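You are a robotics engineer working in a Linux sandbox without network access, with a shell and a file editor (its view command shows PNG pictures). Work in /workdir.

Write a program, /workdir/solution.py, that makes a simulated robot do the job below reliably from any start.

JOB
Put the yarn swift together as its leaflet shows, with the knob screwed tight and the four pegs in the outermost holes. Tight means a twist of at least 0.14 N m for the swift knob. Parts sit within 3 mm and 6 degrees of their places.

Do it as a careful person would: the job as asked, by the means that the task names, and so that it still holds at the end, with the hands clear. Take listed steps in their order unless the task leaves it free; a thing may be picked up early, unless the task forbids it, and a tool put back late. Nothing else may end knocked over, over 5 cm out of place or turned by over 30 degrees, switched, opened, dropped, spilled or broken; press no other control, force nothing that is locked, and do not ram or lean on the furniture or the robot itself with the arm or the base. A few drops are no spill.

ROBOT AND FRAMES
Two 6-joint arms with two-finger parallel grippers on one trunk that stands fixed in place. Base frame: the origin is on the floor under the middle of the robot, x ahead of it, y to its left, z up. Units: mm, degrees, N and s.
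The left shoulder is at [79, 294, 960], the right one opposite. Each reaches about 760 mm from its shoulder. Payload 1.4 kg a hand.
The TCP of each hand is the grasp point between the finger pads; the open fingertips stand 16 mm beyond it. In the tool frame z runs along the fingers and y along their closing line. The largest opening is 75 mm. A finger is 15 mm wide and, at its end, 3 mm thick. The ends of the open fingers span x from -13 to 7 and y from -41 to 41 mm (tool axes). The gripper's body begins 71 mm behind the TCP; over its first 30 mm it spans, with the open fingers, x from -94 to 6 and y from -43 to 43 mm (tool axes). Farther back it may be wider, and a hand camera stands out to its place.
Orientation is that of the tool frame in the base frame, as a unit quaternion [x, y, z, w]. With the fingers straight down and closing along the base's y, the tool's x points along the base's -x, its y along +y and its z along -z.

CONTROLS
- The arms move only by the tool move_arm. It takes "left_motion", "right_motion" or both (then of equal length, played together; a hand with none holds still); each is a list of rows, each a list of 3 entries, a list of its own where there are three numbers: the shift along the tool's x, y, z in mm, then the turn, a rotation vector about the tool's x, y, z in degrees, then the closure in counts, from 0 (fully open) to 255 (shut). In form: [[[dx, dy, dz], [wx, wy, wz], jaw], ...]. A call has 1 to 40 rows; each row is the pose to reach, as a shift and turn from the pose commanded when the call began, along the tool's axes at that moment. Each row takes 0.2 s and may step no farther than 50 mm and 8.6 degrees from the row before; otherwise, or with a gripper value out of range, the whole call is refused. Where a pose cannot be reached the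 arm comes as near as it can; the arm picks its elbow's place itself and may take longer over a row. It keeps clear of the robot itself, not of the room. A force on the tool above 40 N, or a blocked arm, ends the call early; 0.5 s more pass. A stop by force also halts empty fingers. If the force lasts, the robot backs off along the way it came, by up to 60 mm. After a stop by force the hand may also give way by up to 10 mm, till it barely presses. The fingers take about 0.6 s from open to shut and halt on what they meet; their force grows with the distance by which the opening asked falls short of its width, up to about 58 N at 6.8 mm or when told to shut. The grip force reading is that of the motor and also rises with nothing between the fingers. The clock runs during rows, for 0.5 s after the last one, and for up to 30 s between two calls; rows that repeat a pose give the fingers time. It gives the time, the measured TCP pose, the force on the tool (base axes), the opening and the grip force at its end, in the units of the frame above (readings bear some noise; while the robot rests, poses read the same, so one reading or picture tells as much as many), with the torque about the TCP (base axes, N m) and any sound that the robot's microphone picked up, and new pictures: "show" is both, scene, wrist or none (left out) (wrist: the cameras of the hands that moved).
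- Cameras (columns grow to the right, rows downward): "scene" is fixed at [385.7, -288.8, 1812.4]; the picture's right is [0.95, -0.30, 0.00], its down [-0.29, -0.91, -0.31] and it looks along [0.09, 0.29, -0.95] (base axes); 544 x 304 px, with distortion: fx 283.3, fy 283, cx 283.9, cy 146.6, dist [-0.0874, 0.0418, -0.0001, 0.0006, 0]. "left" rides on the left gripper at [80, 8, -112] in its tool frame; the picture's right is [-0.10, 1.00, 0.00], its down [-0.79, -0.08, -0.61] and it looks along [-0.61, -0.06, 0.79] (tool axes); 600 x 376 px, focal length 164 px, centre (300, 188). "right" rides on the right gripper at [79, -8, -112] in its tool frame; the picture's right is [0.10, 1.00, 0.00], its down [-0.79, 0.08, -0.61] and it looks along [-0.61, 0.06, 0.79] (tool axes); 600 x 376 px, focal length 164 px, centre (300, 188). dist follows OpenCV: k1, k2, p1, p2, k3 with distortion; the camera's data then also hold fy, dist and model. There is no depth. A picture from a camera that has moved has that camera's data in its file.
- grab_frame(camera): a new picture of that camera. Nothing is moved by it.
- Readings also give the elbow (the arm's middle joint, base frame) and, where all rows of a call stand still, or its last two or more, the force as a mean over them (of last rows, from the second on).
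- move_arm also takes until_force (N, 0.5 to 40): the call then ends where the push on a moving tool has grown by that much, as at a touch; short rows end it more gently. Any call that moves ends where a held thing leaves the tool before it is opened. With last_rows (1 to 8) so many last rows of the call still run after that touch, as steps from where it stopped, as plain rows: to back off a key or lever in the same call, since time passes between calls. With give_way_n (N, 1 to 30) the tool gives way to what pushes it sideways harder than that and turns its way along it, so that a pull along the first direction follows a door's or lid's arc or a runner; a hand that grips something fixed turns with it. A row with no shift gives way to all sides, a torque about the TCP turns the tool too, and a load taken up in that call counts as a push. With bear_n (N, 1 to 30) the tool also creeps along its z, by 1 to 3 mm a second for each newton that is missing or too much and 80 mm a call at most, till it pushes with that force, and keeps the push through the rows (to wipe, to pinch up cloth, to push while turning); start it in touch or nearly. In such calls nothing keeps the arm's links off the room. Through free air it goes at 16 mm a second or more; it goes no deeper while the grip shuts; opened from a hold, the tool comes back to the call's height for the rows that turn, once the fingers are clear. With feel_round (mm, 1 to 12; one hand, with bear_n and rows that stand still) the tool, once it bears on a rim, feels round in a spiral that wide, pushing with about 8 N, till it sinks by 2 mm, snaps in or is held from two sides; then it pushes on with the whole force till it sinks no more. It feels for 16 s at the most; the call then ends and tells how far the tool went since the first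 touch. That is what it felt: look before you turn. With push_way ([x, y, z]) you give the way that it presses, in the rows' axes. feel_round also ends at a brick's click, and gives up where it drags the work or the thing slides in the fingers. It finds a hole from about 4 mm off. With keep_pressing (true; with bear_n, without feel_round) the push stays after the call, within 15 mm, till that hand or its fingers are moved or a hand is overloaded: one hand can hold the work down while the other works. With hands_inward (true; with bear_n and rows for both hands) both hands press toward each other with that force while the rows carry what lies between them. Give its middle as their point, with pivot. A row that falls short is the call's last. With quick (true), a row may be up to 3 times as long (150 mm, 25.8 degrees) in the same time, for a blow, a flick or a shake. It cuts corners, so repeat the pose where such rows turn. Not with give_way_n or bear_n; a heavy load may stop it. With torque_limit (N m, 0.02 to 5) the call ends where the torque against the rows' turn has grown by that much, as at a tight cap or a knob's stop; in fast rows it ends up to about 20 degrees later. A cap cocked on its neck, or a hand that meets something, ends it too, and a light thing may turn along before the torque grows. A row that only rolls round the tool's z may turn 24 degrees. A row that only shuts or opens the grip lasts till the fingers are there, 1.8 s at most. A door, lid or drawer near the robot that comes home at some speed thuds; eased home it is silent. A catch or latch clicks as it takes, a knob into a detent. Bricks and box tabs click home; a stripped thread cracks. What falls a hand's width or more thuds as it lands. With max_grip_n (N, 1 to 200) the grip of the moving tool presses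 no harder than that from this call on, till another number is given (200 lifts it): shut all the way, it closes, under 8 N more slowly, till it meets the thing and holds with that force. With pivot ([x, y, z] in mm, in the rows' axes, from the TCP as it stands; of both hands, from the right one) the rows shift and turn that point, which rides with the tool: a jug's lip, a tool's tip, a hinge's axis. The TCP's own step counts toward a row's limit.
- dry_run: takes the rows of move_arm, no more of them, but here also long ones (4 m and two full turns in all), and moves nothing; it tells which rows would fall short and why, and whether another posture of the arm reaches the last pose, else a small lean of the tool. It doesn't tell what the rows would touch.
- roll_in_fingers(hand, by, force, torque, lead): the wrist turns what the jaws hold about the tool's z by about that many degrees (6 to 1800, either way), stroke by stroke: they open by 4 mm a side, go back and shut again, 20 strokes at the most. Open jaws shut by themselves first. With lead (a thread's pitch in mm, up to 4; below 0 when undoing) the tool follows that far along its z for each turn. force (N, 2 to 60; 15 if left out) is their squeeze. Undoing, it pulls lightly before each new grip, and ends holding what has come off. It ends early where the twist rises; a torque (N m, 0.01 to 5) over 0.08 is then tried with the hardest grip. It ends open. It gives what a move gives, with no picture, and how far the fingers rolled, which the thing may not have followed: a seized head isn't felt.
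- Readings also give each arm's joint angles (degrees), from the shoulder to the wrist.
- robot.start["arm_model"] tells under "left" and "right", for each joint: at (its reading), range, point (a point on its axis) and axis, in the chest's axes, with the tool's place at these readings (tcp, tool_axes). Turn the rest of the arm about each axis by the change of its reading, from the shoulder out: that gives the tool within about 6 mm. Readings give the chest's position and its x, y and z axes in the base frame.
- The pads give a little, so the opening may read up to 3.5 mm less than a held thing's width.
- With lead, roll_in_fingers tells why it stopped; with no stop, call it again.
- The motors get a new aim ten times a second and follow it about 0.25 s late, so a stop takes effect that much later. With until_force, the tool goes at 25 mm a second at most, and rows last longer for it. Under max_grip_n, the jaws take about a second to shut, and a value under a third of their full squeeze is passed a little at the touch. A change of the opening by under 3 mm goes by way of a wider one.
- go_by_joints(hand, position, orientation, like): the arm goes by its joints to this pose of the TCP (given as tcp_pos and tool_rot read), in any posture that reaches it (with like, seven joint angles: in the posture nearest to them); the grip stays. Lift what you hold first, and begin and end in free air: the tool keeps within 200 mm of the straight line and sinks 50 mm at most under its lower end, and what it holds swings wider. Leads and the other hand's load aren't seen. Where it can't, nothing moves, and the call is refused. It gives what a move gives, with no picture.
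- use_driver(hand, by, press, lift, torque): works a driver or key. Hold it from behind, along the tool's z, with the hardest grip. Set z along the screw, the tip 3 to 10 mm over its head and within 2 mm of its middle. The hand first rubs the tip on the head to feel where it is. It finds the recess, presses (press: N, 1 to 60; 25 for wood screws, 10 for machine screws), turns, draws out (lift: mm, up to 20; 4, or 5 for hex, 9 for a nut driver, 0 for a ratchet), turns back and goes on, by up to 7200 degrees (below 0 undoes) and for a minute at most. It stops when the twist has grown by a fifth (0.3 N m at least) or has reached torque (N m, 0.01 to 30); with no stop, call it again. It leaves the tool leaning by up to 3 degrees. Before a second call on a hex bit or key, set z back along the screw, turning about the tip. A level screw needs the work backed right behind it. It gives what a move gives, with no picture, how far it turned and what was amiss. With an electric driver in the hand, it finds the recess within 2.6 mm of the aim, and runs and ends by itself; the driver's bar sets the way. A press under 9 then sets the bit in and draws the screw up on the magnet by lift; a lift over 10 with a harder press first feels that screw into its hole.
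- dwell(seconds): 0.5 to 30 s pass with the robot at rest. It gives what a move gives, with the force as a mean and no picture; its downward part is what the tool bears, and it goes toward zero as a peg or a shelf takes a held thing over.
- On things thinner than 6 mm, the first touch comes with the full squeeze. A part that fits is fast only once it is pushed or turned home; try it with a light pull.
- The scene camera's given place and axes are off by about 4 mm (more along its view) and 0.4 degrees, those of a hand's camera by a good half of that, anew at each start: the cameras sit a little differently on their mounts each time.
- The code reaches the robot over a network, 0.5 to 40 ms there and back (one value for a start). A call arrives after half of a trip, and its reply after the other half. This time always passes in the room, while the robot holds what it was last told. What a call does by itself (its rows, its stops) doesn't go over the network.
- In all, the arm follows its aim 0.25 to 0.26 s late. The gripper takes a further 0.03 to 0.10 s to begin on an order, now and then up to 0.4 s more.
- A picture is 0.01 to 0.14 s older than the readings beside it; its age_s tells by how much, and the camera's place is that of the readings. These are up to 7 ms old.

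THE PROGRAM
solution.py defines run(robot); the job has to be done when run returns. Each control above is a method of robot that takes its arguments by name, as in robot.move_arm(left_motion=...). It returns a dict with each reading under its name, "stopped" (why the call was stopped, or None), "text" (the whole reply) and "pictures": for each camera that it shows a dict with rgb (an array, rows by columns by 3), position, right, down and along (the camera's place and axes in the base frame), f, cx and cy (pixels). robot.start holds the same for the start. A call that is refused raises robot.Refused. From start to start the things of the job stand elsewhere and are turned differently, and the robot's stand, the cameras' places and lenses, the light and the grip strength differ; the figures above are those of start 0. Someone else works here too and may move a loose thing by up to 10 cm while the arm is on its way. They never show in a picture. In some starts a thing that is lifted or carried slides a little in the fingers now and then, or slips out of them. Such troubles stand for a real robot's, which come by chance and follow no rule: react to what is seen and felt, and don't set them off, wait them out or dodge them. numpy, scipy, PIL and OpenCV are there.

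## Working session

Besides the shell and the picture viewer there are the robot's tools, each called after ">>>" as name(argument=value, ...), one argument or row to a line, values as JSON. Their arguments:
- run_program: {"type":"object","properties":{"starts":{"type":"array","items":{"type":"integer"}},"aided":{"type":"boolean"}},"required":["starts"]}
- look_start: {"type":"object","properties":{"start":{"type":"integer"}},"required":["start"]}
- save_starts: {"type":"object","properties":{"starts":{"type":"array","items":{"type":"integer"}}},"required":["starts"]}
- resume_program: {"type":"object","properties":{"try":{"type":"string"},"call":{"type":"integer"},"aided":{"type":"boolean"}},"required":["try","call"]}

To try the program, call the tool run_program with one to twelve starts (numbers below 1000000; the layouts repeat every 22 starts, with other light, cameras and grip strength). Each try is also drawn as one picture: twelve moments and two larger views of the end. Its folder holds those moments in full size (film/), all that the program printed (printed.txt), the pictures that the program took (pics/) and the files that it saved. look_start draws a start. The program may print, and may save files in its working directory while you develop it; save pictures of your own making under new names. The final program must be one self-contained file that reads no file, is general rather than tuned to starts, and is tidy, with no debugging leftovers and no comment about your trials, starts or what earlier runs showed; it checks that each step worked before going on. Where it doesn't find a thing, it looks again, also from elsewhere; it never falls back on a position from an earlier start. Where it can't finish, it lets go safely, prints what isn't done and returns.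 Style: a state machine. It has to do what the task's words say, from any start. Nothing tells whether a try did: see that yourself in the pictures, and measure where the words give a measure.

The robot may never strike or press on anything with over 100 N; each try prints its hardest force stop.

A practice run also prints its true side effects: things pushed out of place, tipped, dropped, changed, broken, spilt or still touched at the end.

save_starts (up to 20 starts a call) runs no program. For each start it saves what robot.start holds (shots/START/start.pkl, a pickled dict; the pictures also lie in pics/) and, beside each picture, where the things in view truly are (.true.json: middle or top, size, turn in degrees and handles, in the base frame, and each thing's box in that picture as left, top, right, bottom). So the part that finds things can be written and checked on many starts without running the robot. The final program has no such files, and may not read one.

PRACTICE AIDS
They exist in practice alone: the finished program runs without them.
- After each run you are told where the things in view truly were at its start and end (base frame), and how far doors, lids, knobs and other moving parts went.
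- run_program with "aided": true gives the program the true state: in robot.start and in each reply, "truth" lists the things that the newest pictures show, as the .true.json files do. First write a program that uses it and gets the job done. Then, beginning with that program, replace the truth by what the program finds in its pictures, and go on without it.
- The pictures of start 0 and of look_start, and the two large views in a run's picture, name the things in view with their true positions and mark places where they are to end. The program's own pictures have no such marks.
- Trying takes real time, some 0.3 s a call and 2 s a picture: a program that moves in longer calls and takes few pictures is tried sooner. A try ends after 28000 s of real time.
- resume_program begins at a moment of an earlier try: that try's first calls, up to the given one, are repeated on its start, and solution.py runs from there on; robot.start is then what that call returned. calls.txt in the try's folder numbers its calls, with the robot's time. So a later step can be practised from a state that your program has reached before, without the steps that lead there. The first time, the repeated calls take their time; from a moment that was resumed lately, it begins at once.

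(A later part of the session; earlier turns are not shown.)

```bash
cd /workdir && cat src/50_bench.py src/60_find.py
```

```text
# ------------------------------------------------------------------------- the bench and its map

ON_PLANE = np.array([1., 1., 0., 0., 0., .4])
FREE = np.array([1., 1., 1., 1., 1., 1.])
Z_TURN = np.array([0., 0., 0., 0., 0., 1.])
IN_AIR, SLIDING = .3, np.array([.5, .5, 0, 0, 0, 0])
FINGER_ROOM = 16.
STAND_FRONT, STAND_TOP = 155., 895.
LINE_OF_SIGHT = np.outer(np.linspace(.15, .9, 12), (80, 0, -112))


def grasps(kind):
    """Tool poses in a part's frame that pinch it, and how awkward each is."""
    shape, headings = SHAPES[kind], np.arange(0, 360, 15)
    if shape.boxes:
        offsets = np.array([20, 34, 46, 62, 80])[:4 if shape.length < 300 else None]
        rolls, lifts = ((-8, 0, 8), (0, 5)) if shape.length < 300 else (np.arange(-21, 22, 3), (0,))
        offset, heading, pitch, roll, lift = grid(np.r_[-offsets, offsets], (0, 180), range(-10, 41, 10), rolls, lifts).T
    elif kind == 'peg':
        offset, heading, pitch, roll, lift = grid((0,), headings, range(10, 66, 5), (0,), (0,)).T
    else:
        offset, heading, pitch, roll, lift = grid((0,), headings, range(-24, 49, 6), (0,), (0, 4)).T
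    R = spin(X, roll) @ aim(heading, pitch)
    place = np.outer(offset, X) - R @ (.5, 0, 2 if kind == 'peg' else 9)
    if kind == 'peg':
        place[:, 2] += 88
    else:
        tips = np.vstack(on_both_fingers(FINGER[:6], shape.width + FINGER_ROOM))
        place[:, 2] = 2. + lift - (R @ tips.T)[:, 2].min(1)
    cost = (offset / 45) ** 2 + (roll / 6) ** 2 + lift / 2 + ((pitch - (35 if kind == 'peg' else 22)) / 18) ** 2
    return pose(R, place), cost


class Plan:
    """Which hand takes a part, how, and to which seat."""

    def __init__(self, hand, part, grasp, seat, cost):
        self.hand, self.part, self.grasp, self.seat, self.cost = hand, part, grasp, seat, cost


class Bench:
    """Both hands and what is known of the things before them."""

    def __init__(self, robot):
        self.robot = robot
        self.hands = [Hand(robot, side) for side in ('left', 'right')]
        self.things, self.view = {}, None

    def riders(self, part):
        """The part and all that rides on it."""
        return [thing for thing in self.things.values() if part in thing.lineage()]

    def match(self, hand, view, *sought):
        """Fit the hand and the things to a picture; `sought` ones may be far off."""
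        things = list(self.things.values())
        if np.trace(hand.node.cov[3:, 3:]) > .6:
            align([view], things, hand.node)
        for thing in sought:
            align([view], things, thing)
        return Fit([view], things)

    def age(self, hand):
        """Allow for the little that things may have moved since the last look."""
        for thing in self.things.values():
            if thing is hand.load:
                thing.T, thing.cov = hand.hold, np.zeros((6, 6))
                thing.doubt((.25, .25, 1.5, 0, 0, 0), shift(hand.T[:3, 3]))
                thing.doubt((0, 0, 0, .7, 2, .5), hand.T)
            elif thing.kind == 'lower' and thing.parent:
                thing.doubt((.1, .1, 0, .1, .1, 1))
            elif thing.kind == 'upper' and thing.parent:
                thing.doubt(Z_TURN * .5)
            elif thing.kind != 'board' and thing.parent is None:
                thing.doubt(ON_PLANE * (.7 if thing.kind == 'base' and hand.load else .15))

    def look(self, hand, part=None, doubt=None):
        """Take a picture and correct everything by it. What doesn't match is sought farther off."""
        view, sought = hand.view(), []
        self.age(hand)
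        fit = self.match(hand, view)
        suspects = [(thing, Z_TURN * 12 if thing.parent else (3, 3, 0, 0, 0, 10)) for thing in fit.things
                    if thing.kind == 'base' or thing.kind == 'lower' and thing.parent is self.things.get('base')]
        for suspect, sigma in suspects + [(part, doubt)] * bool(part):
            riders = self.riders(suspect)
            if fit.match(*riders) < .72 and (suspect is part or fit.shown(*riders) > 20):
                known = suspect.cov
                suspect.doubt(sigma, hand.T if suspect is hand.load else None)
                wider = self.match(hand, view, *sought, suspect)
                if wider.match(*riders) > fit.match(*riders) + .1:
                    fit, sought = wider, sought + [suspect]
                else:
                    suspect.cov = known
        resting = [thing for thing in fit.things if thing is not hand.load]
        around = [thing for thing in resting if thing is not part or thing.parent]

        def quality(f):
            return max((f.match(*things) for things in (around, resting) if f.shown(*things) > 12), default=f.match(*f.things))

        if quality(fit) < .65:
            hand.unsettle()
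            fit = max(fit, self.match(hand, view, *sought), key=quality)
        if quality(fit) < .5:
            return None
        if hand.load in sought:
            hand.hold = fit.corrected(hand.load)
        fit.keep()
        hand.learn()
        view.node.parent, self.view = copy.copy(hand.node), view
        return fit

    def gaps(self, points, spare=()):
        """How far points are from the table, the robot's stand and, less a margin, from the things."""
        gaps = np.minimum(points[..., 2] - TABLE_TOP, np.maximum(points[..., 0] - STAND_FRONT, points[..., 2] - STAND_TOP))
        for thing in self.things.values():
            if thing not in spare and not any(hand.load is thing for hand in self.hands):
                margin = 0 if thing.kind == 'board' else 2.5
                gaps = np.minimum(gaps, thing.shape.distance(apply(inv(thing.world()), points)) - margin)
        return gaps

    def clearance(self, tools, width, spare=(), load=None):
        """How far the gripper, with a load in it, stays from everything else at these poses."""
        balls = gripper_balls(width)
        if load:
            hull = apply(load.T, load.shape.hull())
            balls = np.vstack([balls, np.c_[hull, np.zeros(len(hull))]])
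        return (self.gaps(apply(tools, balls[:, :3]), spare) - balls[:, 3]).min(-1)

    def best_plan(self, part, seats, lift, extra, variety):
        """The easiest way to take a part to one of the seats, coming from `lift` mm above it.

        The seats have extra costs. With some variety, a grasp that has failed isn't chosen over and over.
        """
        def strain(hand, tools, height):
            room = np.minimum(hand.calibration.inverse(tools)[1], hand.calibration.inverse(above(tools, height))[1] + 1)
            return np.where(room > 4, 14 / np.maximum(room, 4), np.inf)

        holds, awkward = grasps(part.kind)
        awkward = awkward + variety * np.random.default_rng(variety).random(len(holds))
        opening, best = part.shape.width + FINGER_ROOM, None
        if part.parent is None and self.gaps(apply(above(part.world(), np.array([20, 35])), part.shape.hull()), [part]).min() < -2:
            return None
        for hand in self.hands:
            picks = part.world() @ holds
            cost = awkward + strain(hand, picks, 22)
            usable = np.flatnonzero(cost < np.inf)
            usable = usable[np.argsort(cost[usable])][:400]
            if len(usable):
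                cost[usable] += 4 * (self.gaps(apply(picks[usable], LINE_OF_SIGHT), [part]).min(1) < 3)
                usable = usable[self.clearance(picks[usable], opening, [part]) > 1]
                usable = usable[np.argsort(cost[usable])][:120]
            if len(usable) == 0:
                continue
            total = cost[usable, None] + extra + 2 * strain(hand, seats @ holds[usable, None], lift) ** 2
            for flat in np.argsort(total, None)[:300]:
                i, k = np.unravel_index(flat, total.shape)
                if total[i, k] >= (best.cost if best else np.inf):
                    break
                if self.clearance(above(seats[k] @ holds[usable[i]], 3), part.shape.width + 12, [part]) > 1:
                    best = Plan(hand, part, holds[usable[i]], k, total[i, k])
        return best

    @staticmethod
    def within_reach(hand, tools):
        """The poses, drawn toward the arm's foot as far as it takes to reach them."""
        for _ in range(5):
            inward = unit((hand.kinematics.points[0] - tools[..., :3, 3]) * (1, 1, 0))
            tools = shift(inward * np.clip(4 - hand.calibration.inverse(tools)[1], 0, 40)[..., None]) @ tools
        return tools

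    def climb(self, hand, start, height):
        """True joint angles on the way up from a pose."""
        tools = self.within_reach(hand, above(start, height * np.r_[0, eased(height, 25)]))
        return hand.calibration.possible(hand.calibration.inverse(tools)[0])

    def rise(self, hand, height):
        hand.follow(self.climb(hand, hand.T, height)[1:])

    def travel(self, hand, goal, width=None):
        """Go to a pose through free air, over the things in the way."""
        if hand.adrift:
            hand.anchor()
        top, best = max(hand.T[2, 3], goal[2, 3]), None
        for level in (0, top, top + 25, top + 50, top + 80, top + 120, top + 160):
            up, down = (self.climb(hand, T, max(level - T[2, 3], 0)) for T in (hand.T, goal))
            ends = hand.calibration.forward(np.array([up[-1], down[-1]]))
            length = max(norm(ends[1, :3, 3] - ends[0, :3, 3]), 5 * abs(down[-1] - up[-1]).max())
            probes = up[-1] + np.outer(np.linspace(0, 1, int(length / 12) + 2), down[-1] - up[-1])
            gap = self.clearance(hand.calibration.forward(probes), max(hand.width, width or 0), load=hand.load).min()
            if best is None or gap > best[0]:
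                across = up[-1] + np.outer(eased(length, 36), down[-1] - up[-1])
                best = gap, np.vstack([up[1:] if level > hand.T[2, 3] else up[:0], across,
                                       down[-2::-1] if level > goal[2, 3] else down[:0]])
            if gap > 15:
                break
        if best[0] < 3:
            raise Trouble(f'there is no free way for the {hand.side} hand')
        hand.follow(best[1], None if width is None else jaw_for(width), trim=IN_AIR)


# -------------------------------------------------------------------------------------- finding

BARS, DISCS = ('lower', 'upper', 'rack', 'base', 'foot'), ('spacer', 'knob', 'washer')
PEGS = ('peg1', 'peg2', 'peg3', 'peg4')
CELL = 4.
PLAN_X, PLAN_Y = np.arange(240, 841, CELL), np.arange(-720, 621, CELL)
PLAN = grid(PLAN_X, PLAN_Y)
LIGHT_WOOD, DARK_WOOD = (.25, .6, .03), (-.33, .73, -.04)
TINT_BESIDE_BOARD = dict(lower=LIGHT_WOOD, upper=LIGHT_WOOD, rack=LIGHT_WOOD, base=DARK_WOOD, foot=DARK_WOOD,
                         washer=DARK_WOOD, peg=DARK_WOOD, spacer=(.48, .33, 0), knob=(-.8, .21, -.03))


def on_plan(height):
    return np.c_[PLAN, np.full(len(PLAN), height)]


def blobs(likeness, weight, length, width, yaws, rim=14):
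    """The best places for a bar or disc in a plan of the bench: score, x, y and yaw."""
    weight, likeness = (a.reshape(len(PLAN_X), -1).astype(np.float32) for a in (weight, likeness))
    reach = int((np.hypot(length, width) / 2 + rim) / CELL) + 2
    offsets = grid(*[np.arange(-reach, reach + 1) * CELL] * 2)
    scores = []
    for yaw in yaws:
        local = offsets @ spin(Z, yaw)[:2, :2]
        out = (abs(local) - (length / 2, width / 2)).max(1) if length > width else norm(local, axis=1) - width / 2
        means = []
        for zone, least in ((out < -2, .55), ((out > 3) & (out < 3 + rim), .3)):
            kernel = (zone / zone.sum()).reshape(2 * reach + 1, -1).astype(np.float32)
            seen, found = (cv2.filter2D(a, -1, kernel, borderType=cv2.BORDER_CONSTANT) for a in (weight, weight * likeness))
            means.append(found / np.maximum(seen, least))
        scores.append(means[0] - means[1])
    score, yaw = np.max(scores, 0).ravel(), np.array(yaws)[np.argmax(scores, 0).ravel()]
    peaks = []
    while len(peaks) < 4 and score.max() > .15:
        i = score.argmax()
        peaks.append((score[i], *PLAN[i], yaw[i]))
        local = (PLAN - PLAN[i]) @ spin(Z, yaw[i])[:2, :2]
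        score[(abs(local) < (length * .7, width)).all(1)] = 0
    return peaks


class Finder(Bench):
    """Finds the things in the pictures, without knowing where they are."""

    def __init__(self, robot):
        super().__init__(robot)
        picture = robot.start['pictures']['scene']
        self.given_camera = frame([picture[axis] for axis in ('right', 'down', 'along')], picture['position'])
        self.scene_camera, self.astray = Node(self.given_camera), {}

    def scene(self):
        """A new picture from the fixed camera, with the robot's arms left out."""
        view = View(self.robot.grab_frame(camera='scene')['pictures']['scene'], self.scene_camera)
        for hand in self.hands:
            for points in hand.limbs():
                view.hide(points)
        return view

    def find_board(self, views):
        """Place the board, and the fixed camera by it; gives the share of its edges that were seen."""
        self.scene_camera.put(self.given_camera, None, 0)
        blue, weight = np.zeros((2, len(PLAN)))
        for view in views:
            uv = view.project(on_plan(BOARD_TOP))[0]
            bright, red, green = tints(view.soft)[view.pixels(uv)].T
            blue += view.shows(uv) & (bright > 4.1) & (red < -.02) & (abs(green) < .11)
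            weight += view.shows(uv)
        peaks = blobs(blue / np.maximum(weight, 1), weight > 0, *2 * BOARD_HALF, np.arange(-110, -69, 2), 30)
        if not peaks or peaks[0][0] < .35:
            return 0
        _, x, y, yaw = peaks[0]
        board = self.things['board'] = Node(pose(spin(Z, yaw), (x, y, BOARD_TOP)), None, (12, 6, 0, 0, 0, 1.5), 'board')
        self.scene_camera.doubt((1, 1, 8, .1, .1, 0))
        for node in (board, self.scene_camera):
            align(views, [board], node)
        fit = Fit(views, [board])
        fit.keep()
        board.cov, self.scene_camera.cov = np.zeros((6, 6)), np.diag([4, 4, 9, .04, .04, .04])
        return fit.match(board)

    def candidates(self, kind, views, others):
        """Places where something of the part's colour and size lies."""
        shape, board = SHAPES[kind], self.things['board']
        points = on_plan(BOARD_TOP + min(shape.height, 20) / 2)
        over_board = (abs(apply(inv(board.T), points)[:, :2]) < BOARD_HALF).all(1)
        likeness, weight, clear = np.zeros((3, len(points)))
        for view in views:
            uv, seen = view.project(points)
            free = view.shows(uv, [apply(thing.world(), thing.shape.hull()) for thing in others if thing is not board])
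            tint = tints(view.soft)[view.pixels(uv)]
            if (free & over_board).sum() > 500:
                unlike = (tint - np.median(tint[free & over_board], 0) - TINT_BESIDE_BOARD[kind]) / (.24, .2, .1)
                sharpness = free * view.f * (view.node.world()[2, 3] - BOARD_TOP) / (seen ** 2).sum(1)
                likeness += sharpness * np.exp(-(unlike ** 2).sum(1) / 2)
                weight += sharpness
        usable = (weight > .05) & (over_board | (TINT_BESIDE_BOARD[kind] is not LIGHT_WOOD))
        return blobs(likeness / (weight + 1e-6), usable, shape.length, shape.width,
                     np.arange(-90, 90, 3) if shape.boxes else [0])

    def rests(self, kind, x, y, yaw):
        """Ways in which a part may lie near a place, on the board, on the table or leaning on the board's edge."""
        shape, board, flat = SHAPES[kind], self.things['board'].T, spin(Z, yaw)
        local = apply(inv(board), np.array([x, y, 0]))[:2]
        edge = np.argmax(abs(local) - BOARD_HALF)
        outward, beyond = board[:3, edge] * np.sign(local[edge]), abs(local[edge]) - BOARD_HALF[edge]
        reach = abs(outward @ flat[:, :2]) @ (shape.length, shape.width) / 2 if shape.boxes else shape.width / 2
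        half, step = shape.height / 2, BOARD_TOP - TABLE_TOP - 1
        tilts = np.geomspace(np.radians(47), np.arcsin(step / 2 / reach), 30)
        overhangs = step / np.tan(tilts) - reach * np.cos(tilts) + half * np.sin(tilts)
        ways, along = {}, 8 if shape.boxes else 3
        for change in (0, -4, 4):
            centre = np.array([x, y, 0]) + outward * change
            if beyond + change < 1:
                ways.setdefault('board', (pose(flat, centre + Z * BOARD_TOP), (along, 3, 0, 0, 0, 1.5)))
            elif beyond + change > reach:
                ways.setdefault('table', (pose(flat, centre + Z * (TABLE_TOP + 1)), (along, 3, 1, 0, 0, 1.5)))
            else:
                tilt = np.interp(beyond + change, overhangs, tilts)
                R = spin(np.cross(Z, outward), np.degrees(tilt)) @ flat
                centre[2] = TABLE_TOP + 1 + reach * np.sin(tilt) + half * np.cos(tilt)
                ways[change] = pose(R, centre - R[:, 2] * half), (along, 2.5, 1.5, *((5, 1.5) if shape.boxes else (8, 8)), 1.5)
        return [Node(T, None, sigma, kind) for T, sigma in ways.values()]

    def settle(self, part, views, others):
        """Fit a guessed part to the pictures; gives the share of its edges that they bear out."""
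        align(views, others + [part], part)
        fit = Fit(views, others + [part], (3, 2), part)
        fit.keep()
        return fit.match(part) * min(fit.shown(part) / 3, 1)

    def find(self, name, views, least=1.05):
        """Look for a part all over the bench; tells whether it was found."""
        kind, part = name.rstrip('1234'), self.things.get(name) or self.astray.get(name)
        others = [thing for thing in self.things.values() if part not in thing.lineage()]
        best, most = None, least
        for score, x, y, yaw in self.candidates(kind, views, others):
            far = part is not None and norm(part.world()[:2, 3] - (x, y)) > 150
            for guess in self.rests(kind, x, y, yaw) if score + .9 > most else ():
                merit = score + self.settle(guess, views, others) - .15 * far
                if merit > most:
                    best, most = guess, merit
        if best is None:
            return False
        if part is None:
            part = best
        elif best.shape.boxes and best.T[:3, 0] @ part.world()[:3, 0] < 0:
            best.T = best.T @ pose(spin(Z, 180))
        part.T, part.cov, part.parent = best.T, best.cov * 4, None
        self.things[name] = self.astray.pop(name, part)
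        if kind == 'rack':
            for peg, x in zip(PEGS, (75, 25, -25, -75)):
                self.things.setdefault(peg, Node(shift((x, 0, 4)), part, (.3, .3, 0, .7, .7, 0), 'peg'))
        return True

    def tell_apart(self, views, *names):
        """Swap two bars of one size if their notches suit the pictures better that way."""
        def evidence():
            fit = Fit(views, list(self.things.values()), (2,), a, b)
            return fit.shown(a, b) * (fit.match(a, b) - .6)

        a, b = (self.things[name] for name in names)
        before = evidence()
        a.T, a.cov, b.T, b.cov = b.T, b.cov, a.T, a.cov
        if evidence() < before:
            a.T, a.cov, b.T, b.cov = b.T, b.cov, a.T, a.cov

    def find_feet(self, views):
        """Measure anew how the feet lie, as they may have turned under the arms."""
        base, lower, things = self.things['base'], self.things['lower'], list(self.things.values())
        known, place = lower.cov, lower.T[:3, 3]
        lower.put(lower.world(), None, 0)
        base.doubt(Z_TURN * 18)
        align(views, things, base)
        Fit(views, things, (3, 2), base).keep()
        lower.T, lower.parent, lower.cov = pose(upright(inv(base.T) @ lower.T)[:3, :3], place), base, known

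    def park(self, hand):
        """Draw a hand back; the left one no farther out than the board goes, as the room may end there."""
        end = self.things['board'].T[1, 3] + BOARD_HALF[0] if self.things else 0
        rest = pose(aim(0, 8), (285, np.clip(end, 280, 440), 970)) if hand.side == 'left' else pose(aim(-25, 8), (250, -490, 970))
        if norm(hand.T[:3, 3] - rest[:3, 3]) > 40:
            self.travel(hand, rest)

    def survey(self):
        """Find all things and calibrate both arms by them."""
        self.things, views = {}, [self.scene()]
        self.find_board(views)
        for hand in self.hands:
            self.park(hand)
        views.append(self.scene())
        if self.find_board(views) < .4:
            raise Trouble('the parts board is not to be seen')
        for name in BARS[:2]:
            if self.find(name, views, .75):
                self.things[name].doubt(ON_PLANE * 4)
        for hand in self.hands:
            seen = list(itertools.islice(self.overlook(hand), 2))
            if len(seen) < 2:
                raise Trouble(f'the {hand.side} camera does not make out the board')
            views += seen
        self.things = dict(board=self.things['board'])
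        for name in BARS + DISCS:
            if not self.find(name, views):
                self.search(name)
        self.tell_apart(views, 'lower', 'upper')
        self.tell_apart(views, 'base', 'foot')
        Fit(views, list(self.things.values()), (3, 2)).keep()

    def make_room(self, hand):
        for other in self.hands:
            if other is not hand:
                self.park(other)

    def overlook(self, hand):
        """Yields pictures from high above the hand's half of the board."""
        side, (x, y) = 1 if hand.side == 'left' else -1, self.things['board'].T[:2, 3]
        self.make_room(hand)
        for heading, pitch, ahead, aside, height in ((20, 0, -110, 290, 970), (55, 20, -90, 190, 945),
                                                     (0, 10, -160, 200, 990), (35, -10, -40, 260, 950)):
            tool = pose(aim(-side * heading, pitch), (x + ahead, y * .7 + side * aside, height))
            self.travel(hand, self.within_reach(hand, tool), OPEN)
            if self.look(hand):
                yield self.view

    def search(self, name):
        """Look for a part in new pictures, from more and more places, the nearest first."""
        if name in self.things and not any(thing.parent is self.things[name] for thing in self.things.values()):
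            self.astray[name] = self.things.pop(name)
        last = self.things.get(name) or self.astray.get(name)
        views = []
        for hand in self.hands if last and last.world()[1, 3] > 0 else self.hands[::-1]:
            for view in self.overlook(hand):
                views.append(view)
                if len(views) > 1 and self.find(name, views + [self.scene()]):
                    return
        raise Trouble(f'the {name} is not to be found')
```

```bash
cd /workdir && cat src/70_skills.py
```

```text
# --------------------------------------------------------------------------------------- skills

SLIDE = np.array([3., .3, 3., 1., 4., 1.])
LOOSE = np.array([5., 5., 1.5, 3., 3., 2.])
STRIDE = 20
CIRCLES = spin(Z, np.arange(1, 25) * 30.)[:, :2, 0] * np.interp(range(24), (-1, 2, 20, 23), (0, 1, 1, 0))[:, None]
ROSETTE = spin(Z, np.arange(1, 31) * 6.)[:, :, 0] * np.sin(np.arange(1, 31) * np.pi / 6)[:, None]


class Lost(Trouble):
    """A part is not where it was thought to be."""

    def __init__(self, part):
        super().__init__(f'the {part.kind} is not where it was')
        self.part = part


class Worker(Finder):
    """What the hands can do with the parts."""

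    def sight(self, hand, part, doubt=SLIDE):
        """Look at a part: it has to show where it is thought to be, unless something hides that place."""
        for width in (1, 2.5):
            fit, riders = self.look(hand, part, np.multiply(doubt, width)), self.riders(part)
            if fit and (fit.shown(*riders) < 2 or fit.match(*riders) > (.25 if part is hand.load else .37)):
                return
        raise Lost(part)

    @staticmethod
    def check_place(part, planned):
        """Give a plan up if the part turns out to lie elsewhere; if far off, it has to be sought anew."""
        moved = norm(part.world()[:3, 3] - planned[:3, 3])
        if moved > 6:
            raise Lost(part) if moved > 20 else Trouble(f'the {part.kind} lies elsewhere')

    def pick(self, plan):
        """Close in on a part, looking on the way, and pinch it."""
        hand, part = plan.hand, plan.part
        first, clear = part.world(), part.shape.height - plan.grasp[2, 3] + 24

        def grasp(height=0.):
            return self.within_reach(hand, above(part.world() @ plan.grasp, height))

        self.make_room(hand)
        self.travel(hand, grasp(clear + 22), part.shape.width + FINGER_ROOM)
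        for height in (clear, 0, 0, 0):
            self.sight(hand, part, FREE * 1.5 if part.parent else LOOSE)
            self.check_place(part, first)
            miss = hand.T[:3, 3] - grasp()[:3, 3]
            if norm(miss[:2]) < 2 and -2 < miss[2] < 1.2:
                break
            hand.line(grasp(height), 8, trim=IN_AIR)
        hand.grip(0, rows=6)
        if not -4 < hand.width - part.shape.width < 6:
            raise Lost(part)
        part.doubt(ON_PLANE * 1.5)
        self.sight(hand, part, FREE * 2)
        hand.origin = hand.T
        part.put(part.world(), hand.node, 0)
        rolled = np.degrees(np.arcsin(plan.grasp[2, 1])) * np.sign(plan.grasp[1, 1])
        hand.load, hand.hold = part, about(apply(part.T, Z * 9), spin(part.T[:3, 0], rolled / 2)) @ part.T

    def let_go(self, hand, parent=None):
        part, hand.load = hand.load, None
        part.put(part.world(), parent, FREE * 1.5)
        hand.grip(part.shape.width + 12)

    def leave(self, hand, part):
        """Lift the open fingers clear of a part."""
        top = apply(part.world(), part.shape.hull())[:, 2].max()
        self.rise(hand, max(top + 34 - hand.T[2, 3], 10))

    def put_back(self, hand):
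        """Set the held part down where it was taken from."""
        part = hand.load
        if norm(hand.T[:2, 3] - hand.origin[:2, 3]) > 15:
            self.rise(hand, max(BOARD_TOP + BOLT_TIP + 12 - part.world()[2, 3], 10))
            self.travel(hand, self.within_reach(hand, above(hand.origin, 30)))
        hand.trace(between(hand.T, hand.origin, eased(40, 4)))
        self.let_go(hand)
        self.leave(hand, part)

    def back_off(self, hand):
        """Open the fingers and lift them from among the things."""
        if hand.adrift or self.clearance(hand.T, hand.width) < 15:
            hand.grip(min(hand.width + 12, OPEN))
            self.rise(hand, 60)

    def miss(self, hand, seat):
        """Where the held part is, seen from its seat."""
        return untwist(inv(seat()) @ hand.load.world())

    def hover(self, hand, seat, height, offset=1.3, turn=3.):
        """Bring the held part to just above a height over its seat, to within an offset and a turn."""
        part = hand.load
        for margin in (9, 5, 4, 4, 4):
            self.sight(hand, part)
            miss = self.miss(hand, seat)
            if norm(miss[:2]) < offset and abs(miss[5]) < turn and miss[2] < height + 11:
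                break
            hand.line(above(seat(), height + margin) @ inv(part.T), 4, trim=IN_AIR)

    def approach(self, hand, seat, mouth):
        """Carry the held part over its seat; it meets bolt or hole `mouth` mm above that."""
        if norm(self.miss(hand, seat)[:2]) > 15:
            self.rise(hand, 25)
            self.travel(hand, self.within_reach(hand, above(seat(), mouth + 22) @ inv(hand.load.T)))
        else:
            self.rise(hand, max(mouth + 6 - self.miss(hand, seat)[2], 4))
        self.hover(hand, seat, mouth)

    def feel(self, hand, seat, height, size):
        """Lead the held part to and fro over the bolt's tip, with so light a touch that it slides."""
        heights = height + np.linspace(.5, -3.5, len(ROSETTE))
        hand.trace(above(shift(size * ROSETTE) @ seat(), heights) @ inv(hand.load.T), trim=SLIDING)

    def wiggle(self, hand, seat, height, size):
        """Press the held part down and work it round the bolt, rocking it as it goes."""
        way = twist(CIRCLES @ [(size + 4, 0, 0, 0, 2, 0), (0, size + 4, 0, 2, 0, 0)])
        tools = above(seat(), height + 9) @ way @ shift(-9 * Z) @ inv(hand.load.T)
        hand.trace(self.within_reach(hand, tools), push=-3 * Z, at=seat()[:3, 3])

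    def let_down(self, hand, seat, goal):
        """Lower the held part to a height over its seat, or till it sticks: short steps keep the force low."""
        height = self.miss(hand, seat)[2]
        while True:
            step = max(height - 9, goal)
            hand.line(above(seat(), step) @ inv(hand.load.T), 4)
            last, height = height, self.miss(hand, seat)[2]
            if step == goal or last - height < 2:
                return

    def sink(self, hand, seat, goal, search=None, sizes=(), slack=0.):
        """Get the held part down to a height over its seat, searching where it sticks; tells whether it got there.

        Each search adds some slack to the height that will do.
        """
        for searches, size in enumerate((*sizes, None)):
            self.let_down(hand, seat, goal - 3)
            self.sight(hand, hand.load)
            miss = self.miss(hand, seat)
            if norm(miss[:2]) > 7:
                break
            if miss[2] < goal + 2.5 + slack * searches:
                return True
            if size:
                search(hand, seat, miss[2], size)
        return False

    def thread(self, hand, seat, mouth):
        """Get the hole of the held part over the bolt and slide it down to its seat."""
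        for _ in range(4):
            miss = self.miss(hand, seat)
            if miss[2] > mouth - 12 or norm(miss[:2]) > 7:
                self.approach(hand, seat, mouth)
                if not self.sink(hand, seat, mouth - 6.5, self.feel, (3, 4)):
                    continue
            if hand.load.kind in NOTCH:
                if not self.sink(hand, seat, 25):
                    continue
                self.hover(hand, seat, 10, 4, .6)
            if self.sink(hand, seat, 0, self.wiggle, (3, 5), 1.7):
                return
        raise Trouble(f'the {hand.load.kind} does not go down the bolt')

    def catch_thread(self, hand, mouth):
        """Set the held knob on the bolt and turn it till a light pull no longer lifts it."""
        knob, rim = hand.load, mouth
        first, last = self.stroke(hand, inv(knob.T))
        sweep = min(first - last, 70)

        def seat(turned=0.):
            return self.on_bolt(BOLT_TIP - mouth, start - turned)

        def height():
            self.look(hand)
            return self.miss(hand, seat)[2]

        for start in last + sweep + (first - last - sweep) * np.array([.4, 0, .8]):
            self.approach(hand, seat, mouth)
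            hand.line(above(seat(), rim - 5) @ inv(knob.T), 3)
            level = height()
            for size in (2.5, 3.5, 4.5):
                if level > rim - 1.7:
                    hand.trace(shift(size * ROSETTE) @ above(seat(), rim - 4) @ inv(knob.T), push=-1.5 * Z, trim=SLIDING)
                    level = height()
            turn = above(seat(sweep * eased(sweep, 8)), level) @ inv(knob.T)
            hand.trace(turn, push=-5 * Z)
            level = height()
            hand.trace(above(hand.T, 3 * eased(3, 3)), push=3 * Z)
            if height() < level + 2.5 and norm(self.miss(hand, seat)[:2]) < 4:
                hand.trace(above(seat(sweep), [level]) @ inv(knob.T))
                return
            rim = np.clip(level, mouth - 3, mouth + 3)
        raise Trouble('the knob does not catch the thread')

    @staticmethod
    @contextlib.contextmanager
    def rocking(bar):
        """For the time of a look, allow for a bar being pushed down at one end."""
        known = bar.cov
        bar.doubt((0, 0, 0, 0, 1, 0))
        try:
            yield
        finally:
            bar.T, bar.cov = upright(bar.T), known

    def plug(self, hand, seat, arm):
        """Sweep the held peg's pin over the hole till it drops in, and push it home."""
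        peg, sweep = hand.load, 3.5 * np.sin(np.linspace(0, 2 * np.pi, 13)[1:])

        def measure():
            """The peg's offset from the hole, and how far it stands over its seat."""
            with self.rocking(arm):
                self.sight(hand, arm, (0, 0, 0, 0, 2, 0))
                offset = (peg.world() - seat())[:3, 3] * (1, 1, 0)
                return offset, self.miss(hand, seat)[2] if norm(offset) < 4 else np.inf

        depth = measure()[1] if norm(self.miss(hand, seat)[:3]) < PIN else np.inf
        for _ in range(3):
            if depth > 11.5:
                self.approach(hand, seat, PIN)
                hand.line(above(seat(), 9) @ inv(peg.T), 3)
            along, across = arm.world()[:3, :2].T
            aim_off = np.zeros(3)
            for aside in np.outer((0, 0, 1.3, -1.3), across):
                if depth > 11.5:
                    hand.trace(shift(np.outer(sweep, along) + aside + aim_off) @ above(seat(), 9) @ inv(peg.T))
                    offset, depth = measure()
                    aim_off = np.clip(aim_off + .7 * (aside - offset), -3.5, 3.5)
            for push in (3, 6):
                if depth < 11.5:
                    hand.line(above(seat(), -push) @ inv(peg.T), 3)
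                    depth = measure()[1]
                    if depth < push:
                        return
        raise Trouble('the peg does not go into its hole')

    def pull(self, part):
        """Hook the shut fingers behind a bar that lies far off and draw it nearer; tells whether that could be done."""
        T, best, ways = part.world(), None, np.arange(0, 130, STRIDE)
        inward = T[:3, 1] * -np.sign(T[0, 1])

        def stride(start, offset):
            """The bar's pose after one more stride: off its middle, the hook also turns it."""
            turn = np.degrees(STRIDE / part.shape.length) * np.tanh(offset / 30) * np.cross(T[:3, 0], inward)[2] * 1.3
            return shift(inward * STRIDE) @ about(apply(start, X * offset), spin(Z, turn)) @ start

        def free(at):
            return self.gaps(apply(above(at, np.array([8, 45])), part.shape.hull()), [part]).min() > 3

        offset, heading, pitch, roll = grid(range(-200, 201, 20), range(-30, 31, 15), range(30, 56, 5), (-90, 0, 90)).T
        R = aim(bearing(-inward) + heading, pitch) @ spin(Z, roll)
        behind = part.shape.width / 2 + 5 + 15 * np.tan(np.radians(pitch + 8))
        starts = pose(R, T[:3, 3] + np.outer(offset, T[:3, 0]) - np.outer(behind, inward) + Z * 3.5 - R @ (2, 0, 16))
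        for hand in self.hands:
            room = np.minimum(hand.calibration.inverse(starts)[1], hand.calibration.inverse(above(starts, 22))[1])
            cost = np.where(room > 4, 14 / np.maximum(room, 4) + abs(offset) / 30 + pitch / 12, np.inf)
            for i in np.argsort(cost):
                if cost[i] - ways[-1] / 15 >= (best[0] if best else np.inf):
                    break
                if self.clearance(starts[i], 0) > -2.5 and free(stride(T, offset[i])):
                    clear = self.clearance(above(shift(np.outer(ways + 6, inward)) @ starts[i], 3), 0, [part]) > 2
                    way = ways[np.cumprod(clear) > 0].max(initial=0)
                    if way and (best is None or cost[i] - way / 15 < best[0]):
                        best = cost[i] - way / 15, hand, starts[i], offset[i], way
        if best is None:
            return False
        _, hand, start, offset, way = best
        self.make_room(hand)
        self.travel(hand, self.within_reach(hand, above(start, 40)), 0)
        for height in (20, 0, 0, 0):
            self.sight(hand, part, ON_PLANE * 5)
            self.check_place(part, T)
            if hand.T[2, 3] < start[2, 3] + 1.5:
                break
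            hand.line(above(start, height), 8)
        gone = 0
        while gone < way and free(stride(part.world(), offset)):
            gone += STRIDE
            hand.line(shift(inward * (gone + 5) - Z * 2) @ start, 7, push=inward * 2 - Z * 3)
            part.put(stride(part.world(), offset), None, (3, 1, 0, 0, 0, 0))
            part.doubt((0, 5, 0, 0, 0, 2.5), part.world() @ shift(X * offset))
            self.look(hand, part, ON_PLANE * 6)
        hand.line(self.within_reach(hand, shift(inward * (gone - 6) + Z * 25) @ start))
        self.sight(hand, part, (6, 20, 0, 0, 0, 5))
        return True

    def turn_arms(self, angle):
        """Straddle a spoke with the fingers and lead it round the bolt; a pinch at the end keeps it from coasting."""
        lower, best = self.things['lower'], None
        turning = self.riders(lower)
        spokes = [0, 180] + [90, 270] * (self.things['upper'] in turning)
        spoke, radius, heading, pitch = grid(spokes, (80, 110, 140), (0, 180), range(-10, 41, 10)).T
        R = aim(heading, pitch)
        holds = pose(spin(Z, spoke)) @ pose(R, np.outer(radius, X) + Z * 6 - R @ (2, 0, 16))
        for share in (1, 2, 3, 4):
            arc = lower.world() @ pose(spin(Z, np.linspace(0, angle / share, 7)))[:, None] @ holds
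            for hand in self.hands:
                room = np.minimum(hand.calibration.inverse(arc)[1].min(0),
                                  hand.calibration.inverse(above(arc[[0, -1]], 25))[1].min(0))
                cost = np.where(room > 6, 40 / np.maximum(room, 6) + abs(pitch - 15) / 30 - radius / 100, np.inf)
                for i in np.argsort(cost):
                    if cost[i] >= (best[0] if best else np.inf):
                        break
                    if self.clearance(arc[0, i], 46) > 1 and self.clearance(arc[:, i], 46, turning).min() > 4:
                        best = cost[i], hand, holds[i]
            if best:
                break
        else:
            raise Trouble('no hand can turn the arms')
        _, hand, hold = best
        self.make_room(hand)
        self.travel(hand, self.within_reach(hand, above(lower.world() @ hold, 40)), 46)
        for height in (18, 0):
            self.sight(hand, lower, Z_TURN * 4)
            hand.line(above(lower.world() @ hold, height), 8)
        hand.grip(33)
        arc = lower.world() @ pose(spin(Z, angle / share * eased(abs(angle / share), 5)))
        hand.trace(arc @ hold)
        lower.T = lower.T @ pose(spin(Z, angle / share))
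        lower.doubt(Z_TURN * 2)
        self.things['base'].doubt(ON_PLANE * 2)
        hand.grip(0, 10, rows=5)
        hand.grip(44)
        self.rise(hand, 35)
        self.sight(hand, lower, Z_TURN * 8)

    def on_bolt(self, height, yaw=0.):
        return shift(self.things['base'].world()[:3, 3] + Z * height) @ pose(spin(Z, yaw))

    def stroke(self, hand, hold):
        """The first and last yaw of the widest clockwise turn of the knob that a hand can follow."""
        yaws = bearing(self.on_bolt(0)[:3, 3] - hand.kinematics.points[0]) - bearing(-hold[:3, 0]) + np.arange(-90, 91, 4)
        tools = self.on_bolt(72, yaws) @ hold
        room = np.minimum(hand.calibration.inverse(tools)[1], hand.calibration.inverse(above(tools, 20))[1] + 4)
        blocked = np.flatnonzero(np.r_[1, (room < 10) | (self.clearance(tools, 44, [self.things['knob']]) < 1), 1])
        i = np.argmax(np.diff(blocked))
        return yaws[max(blocked[i + 1] - 2, 0)], yaws[blocked[i]]

    def tighten(self):
        """Screw the knob down, stroke by stroke, till it takes more than the twist that is asked."""
        knob, base = self.things['knob'], self.things['base']

        def merit(option):
            _, hold, first, last = option
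            return min(first - last, 160) - 60 * abs(hold[2, 0] + .25)

        holds = above(grasps('knob')[0][:26:2], 2)
        hand, hold, first, last = max(((hand, hold, *self.stroke(hand, hold)) for hand in self.hands for hold in holds),
                                      key=merit)
        if first - last < 24:
            raise Trouble('no hand can turn the knob')

        def tools(start, end, rate=7.5):
            return self.on_bolt(knob.T[2, 3], np.linspace(start, end, int(abs(end - start) / rate) + 2)[1:]) @ hold

        self.make_room(hand)
        self.travel(hand, self.within_reach(hand, self.on_bolt(knob.T[2, 3] + 35, first) @ hold), 46)
        yaw, snug, idle = first, False, [.06]
        for _ in range(int(3200 / (first - last)) + 6):
            base.doubt((1, 1, 0, 0, 0, 6 if snug else 2))
            self.sight(hand, knob, FREE * 2)
            hand.line(self.on_bolt(knob.T[2, 3], yaw) @ hold, 6)
            hand.grip(0, 22 if snug else 13, rows=3)
            if abs(hand.width - knob.shape.width) > 4:
                raise Trouble('the fingers did not meet the knob')
            pieces = int((first - last) / (46 if knob.T[2, 3] > 73.5 else 16)) + 1
            for end in yaw - np.arange(6, 19, 3) if snug else np.linspace(first, last, pieces + 1)[1:]:
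                hand.trace(tools(yaw, end, 3 if snug else 7.5), push=-5 * Z)
                knob.T[2, 3] = max(knob.T[2, 3] - (yaw - end) / 360, 72.5)
                yaw, torque = end, hand.torque[2] - np.median(idle)
                if torque > (.18 if snug else .08):
                    break
                idle += [] if snug else [hand.torque[2]]
            if snug and torque > .16:
                hand.trace(tools(yaw, yaw), 2, jaw=jaw_for(46))
                self.rise(hand, 35)
                self.sight(hand, knob, FREE)
                self.find_feet([self.view])
                return
            snug = torque > .08
            back = (first + last) / 2 + 10 if snug else first
            hand.trace(tools(yaw, back), 3, jaw=jaw_for(46))
            yaw = back
            knob.doubt((0, 0, .3, 0, 0, 0))
        raise Trouble('the knob does not get tight')
```

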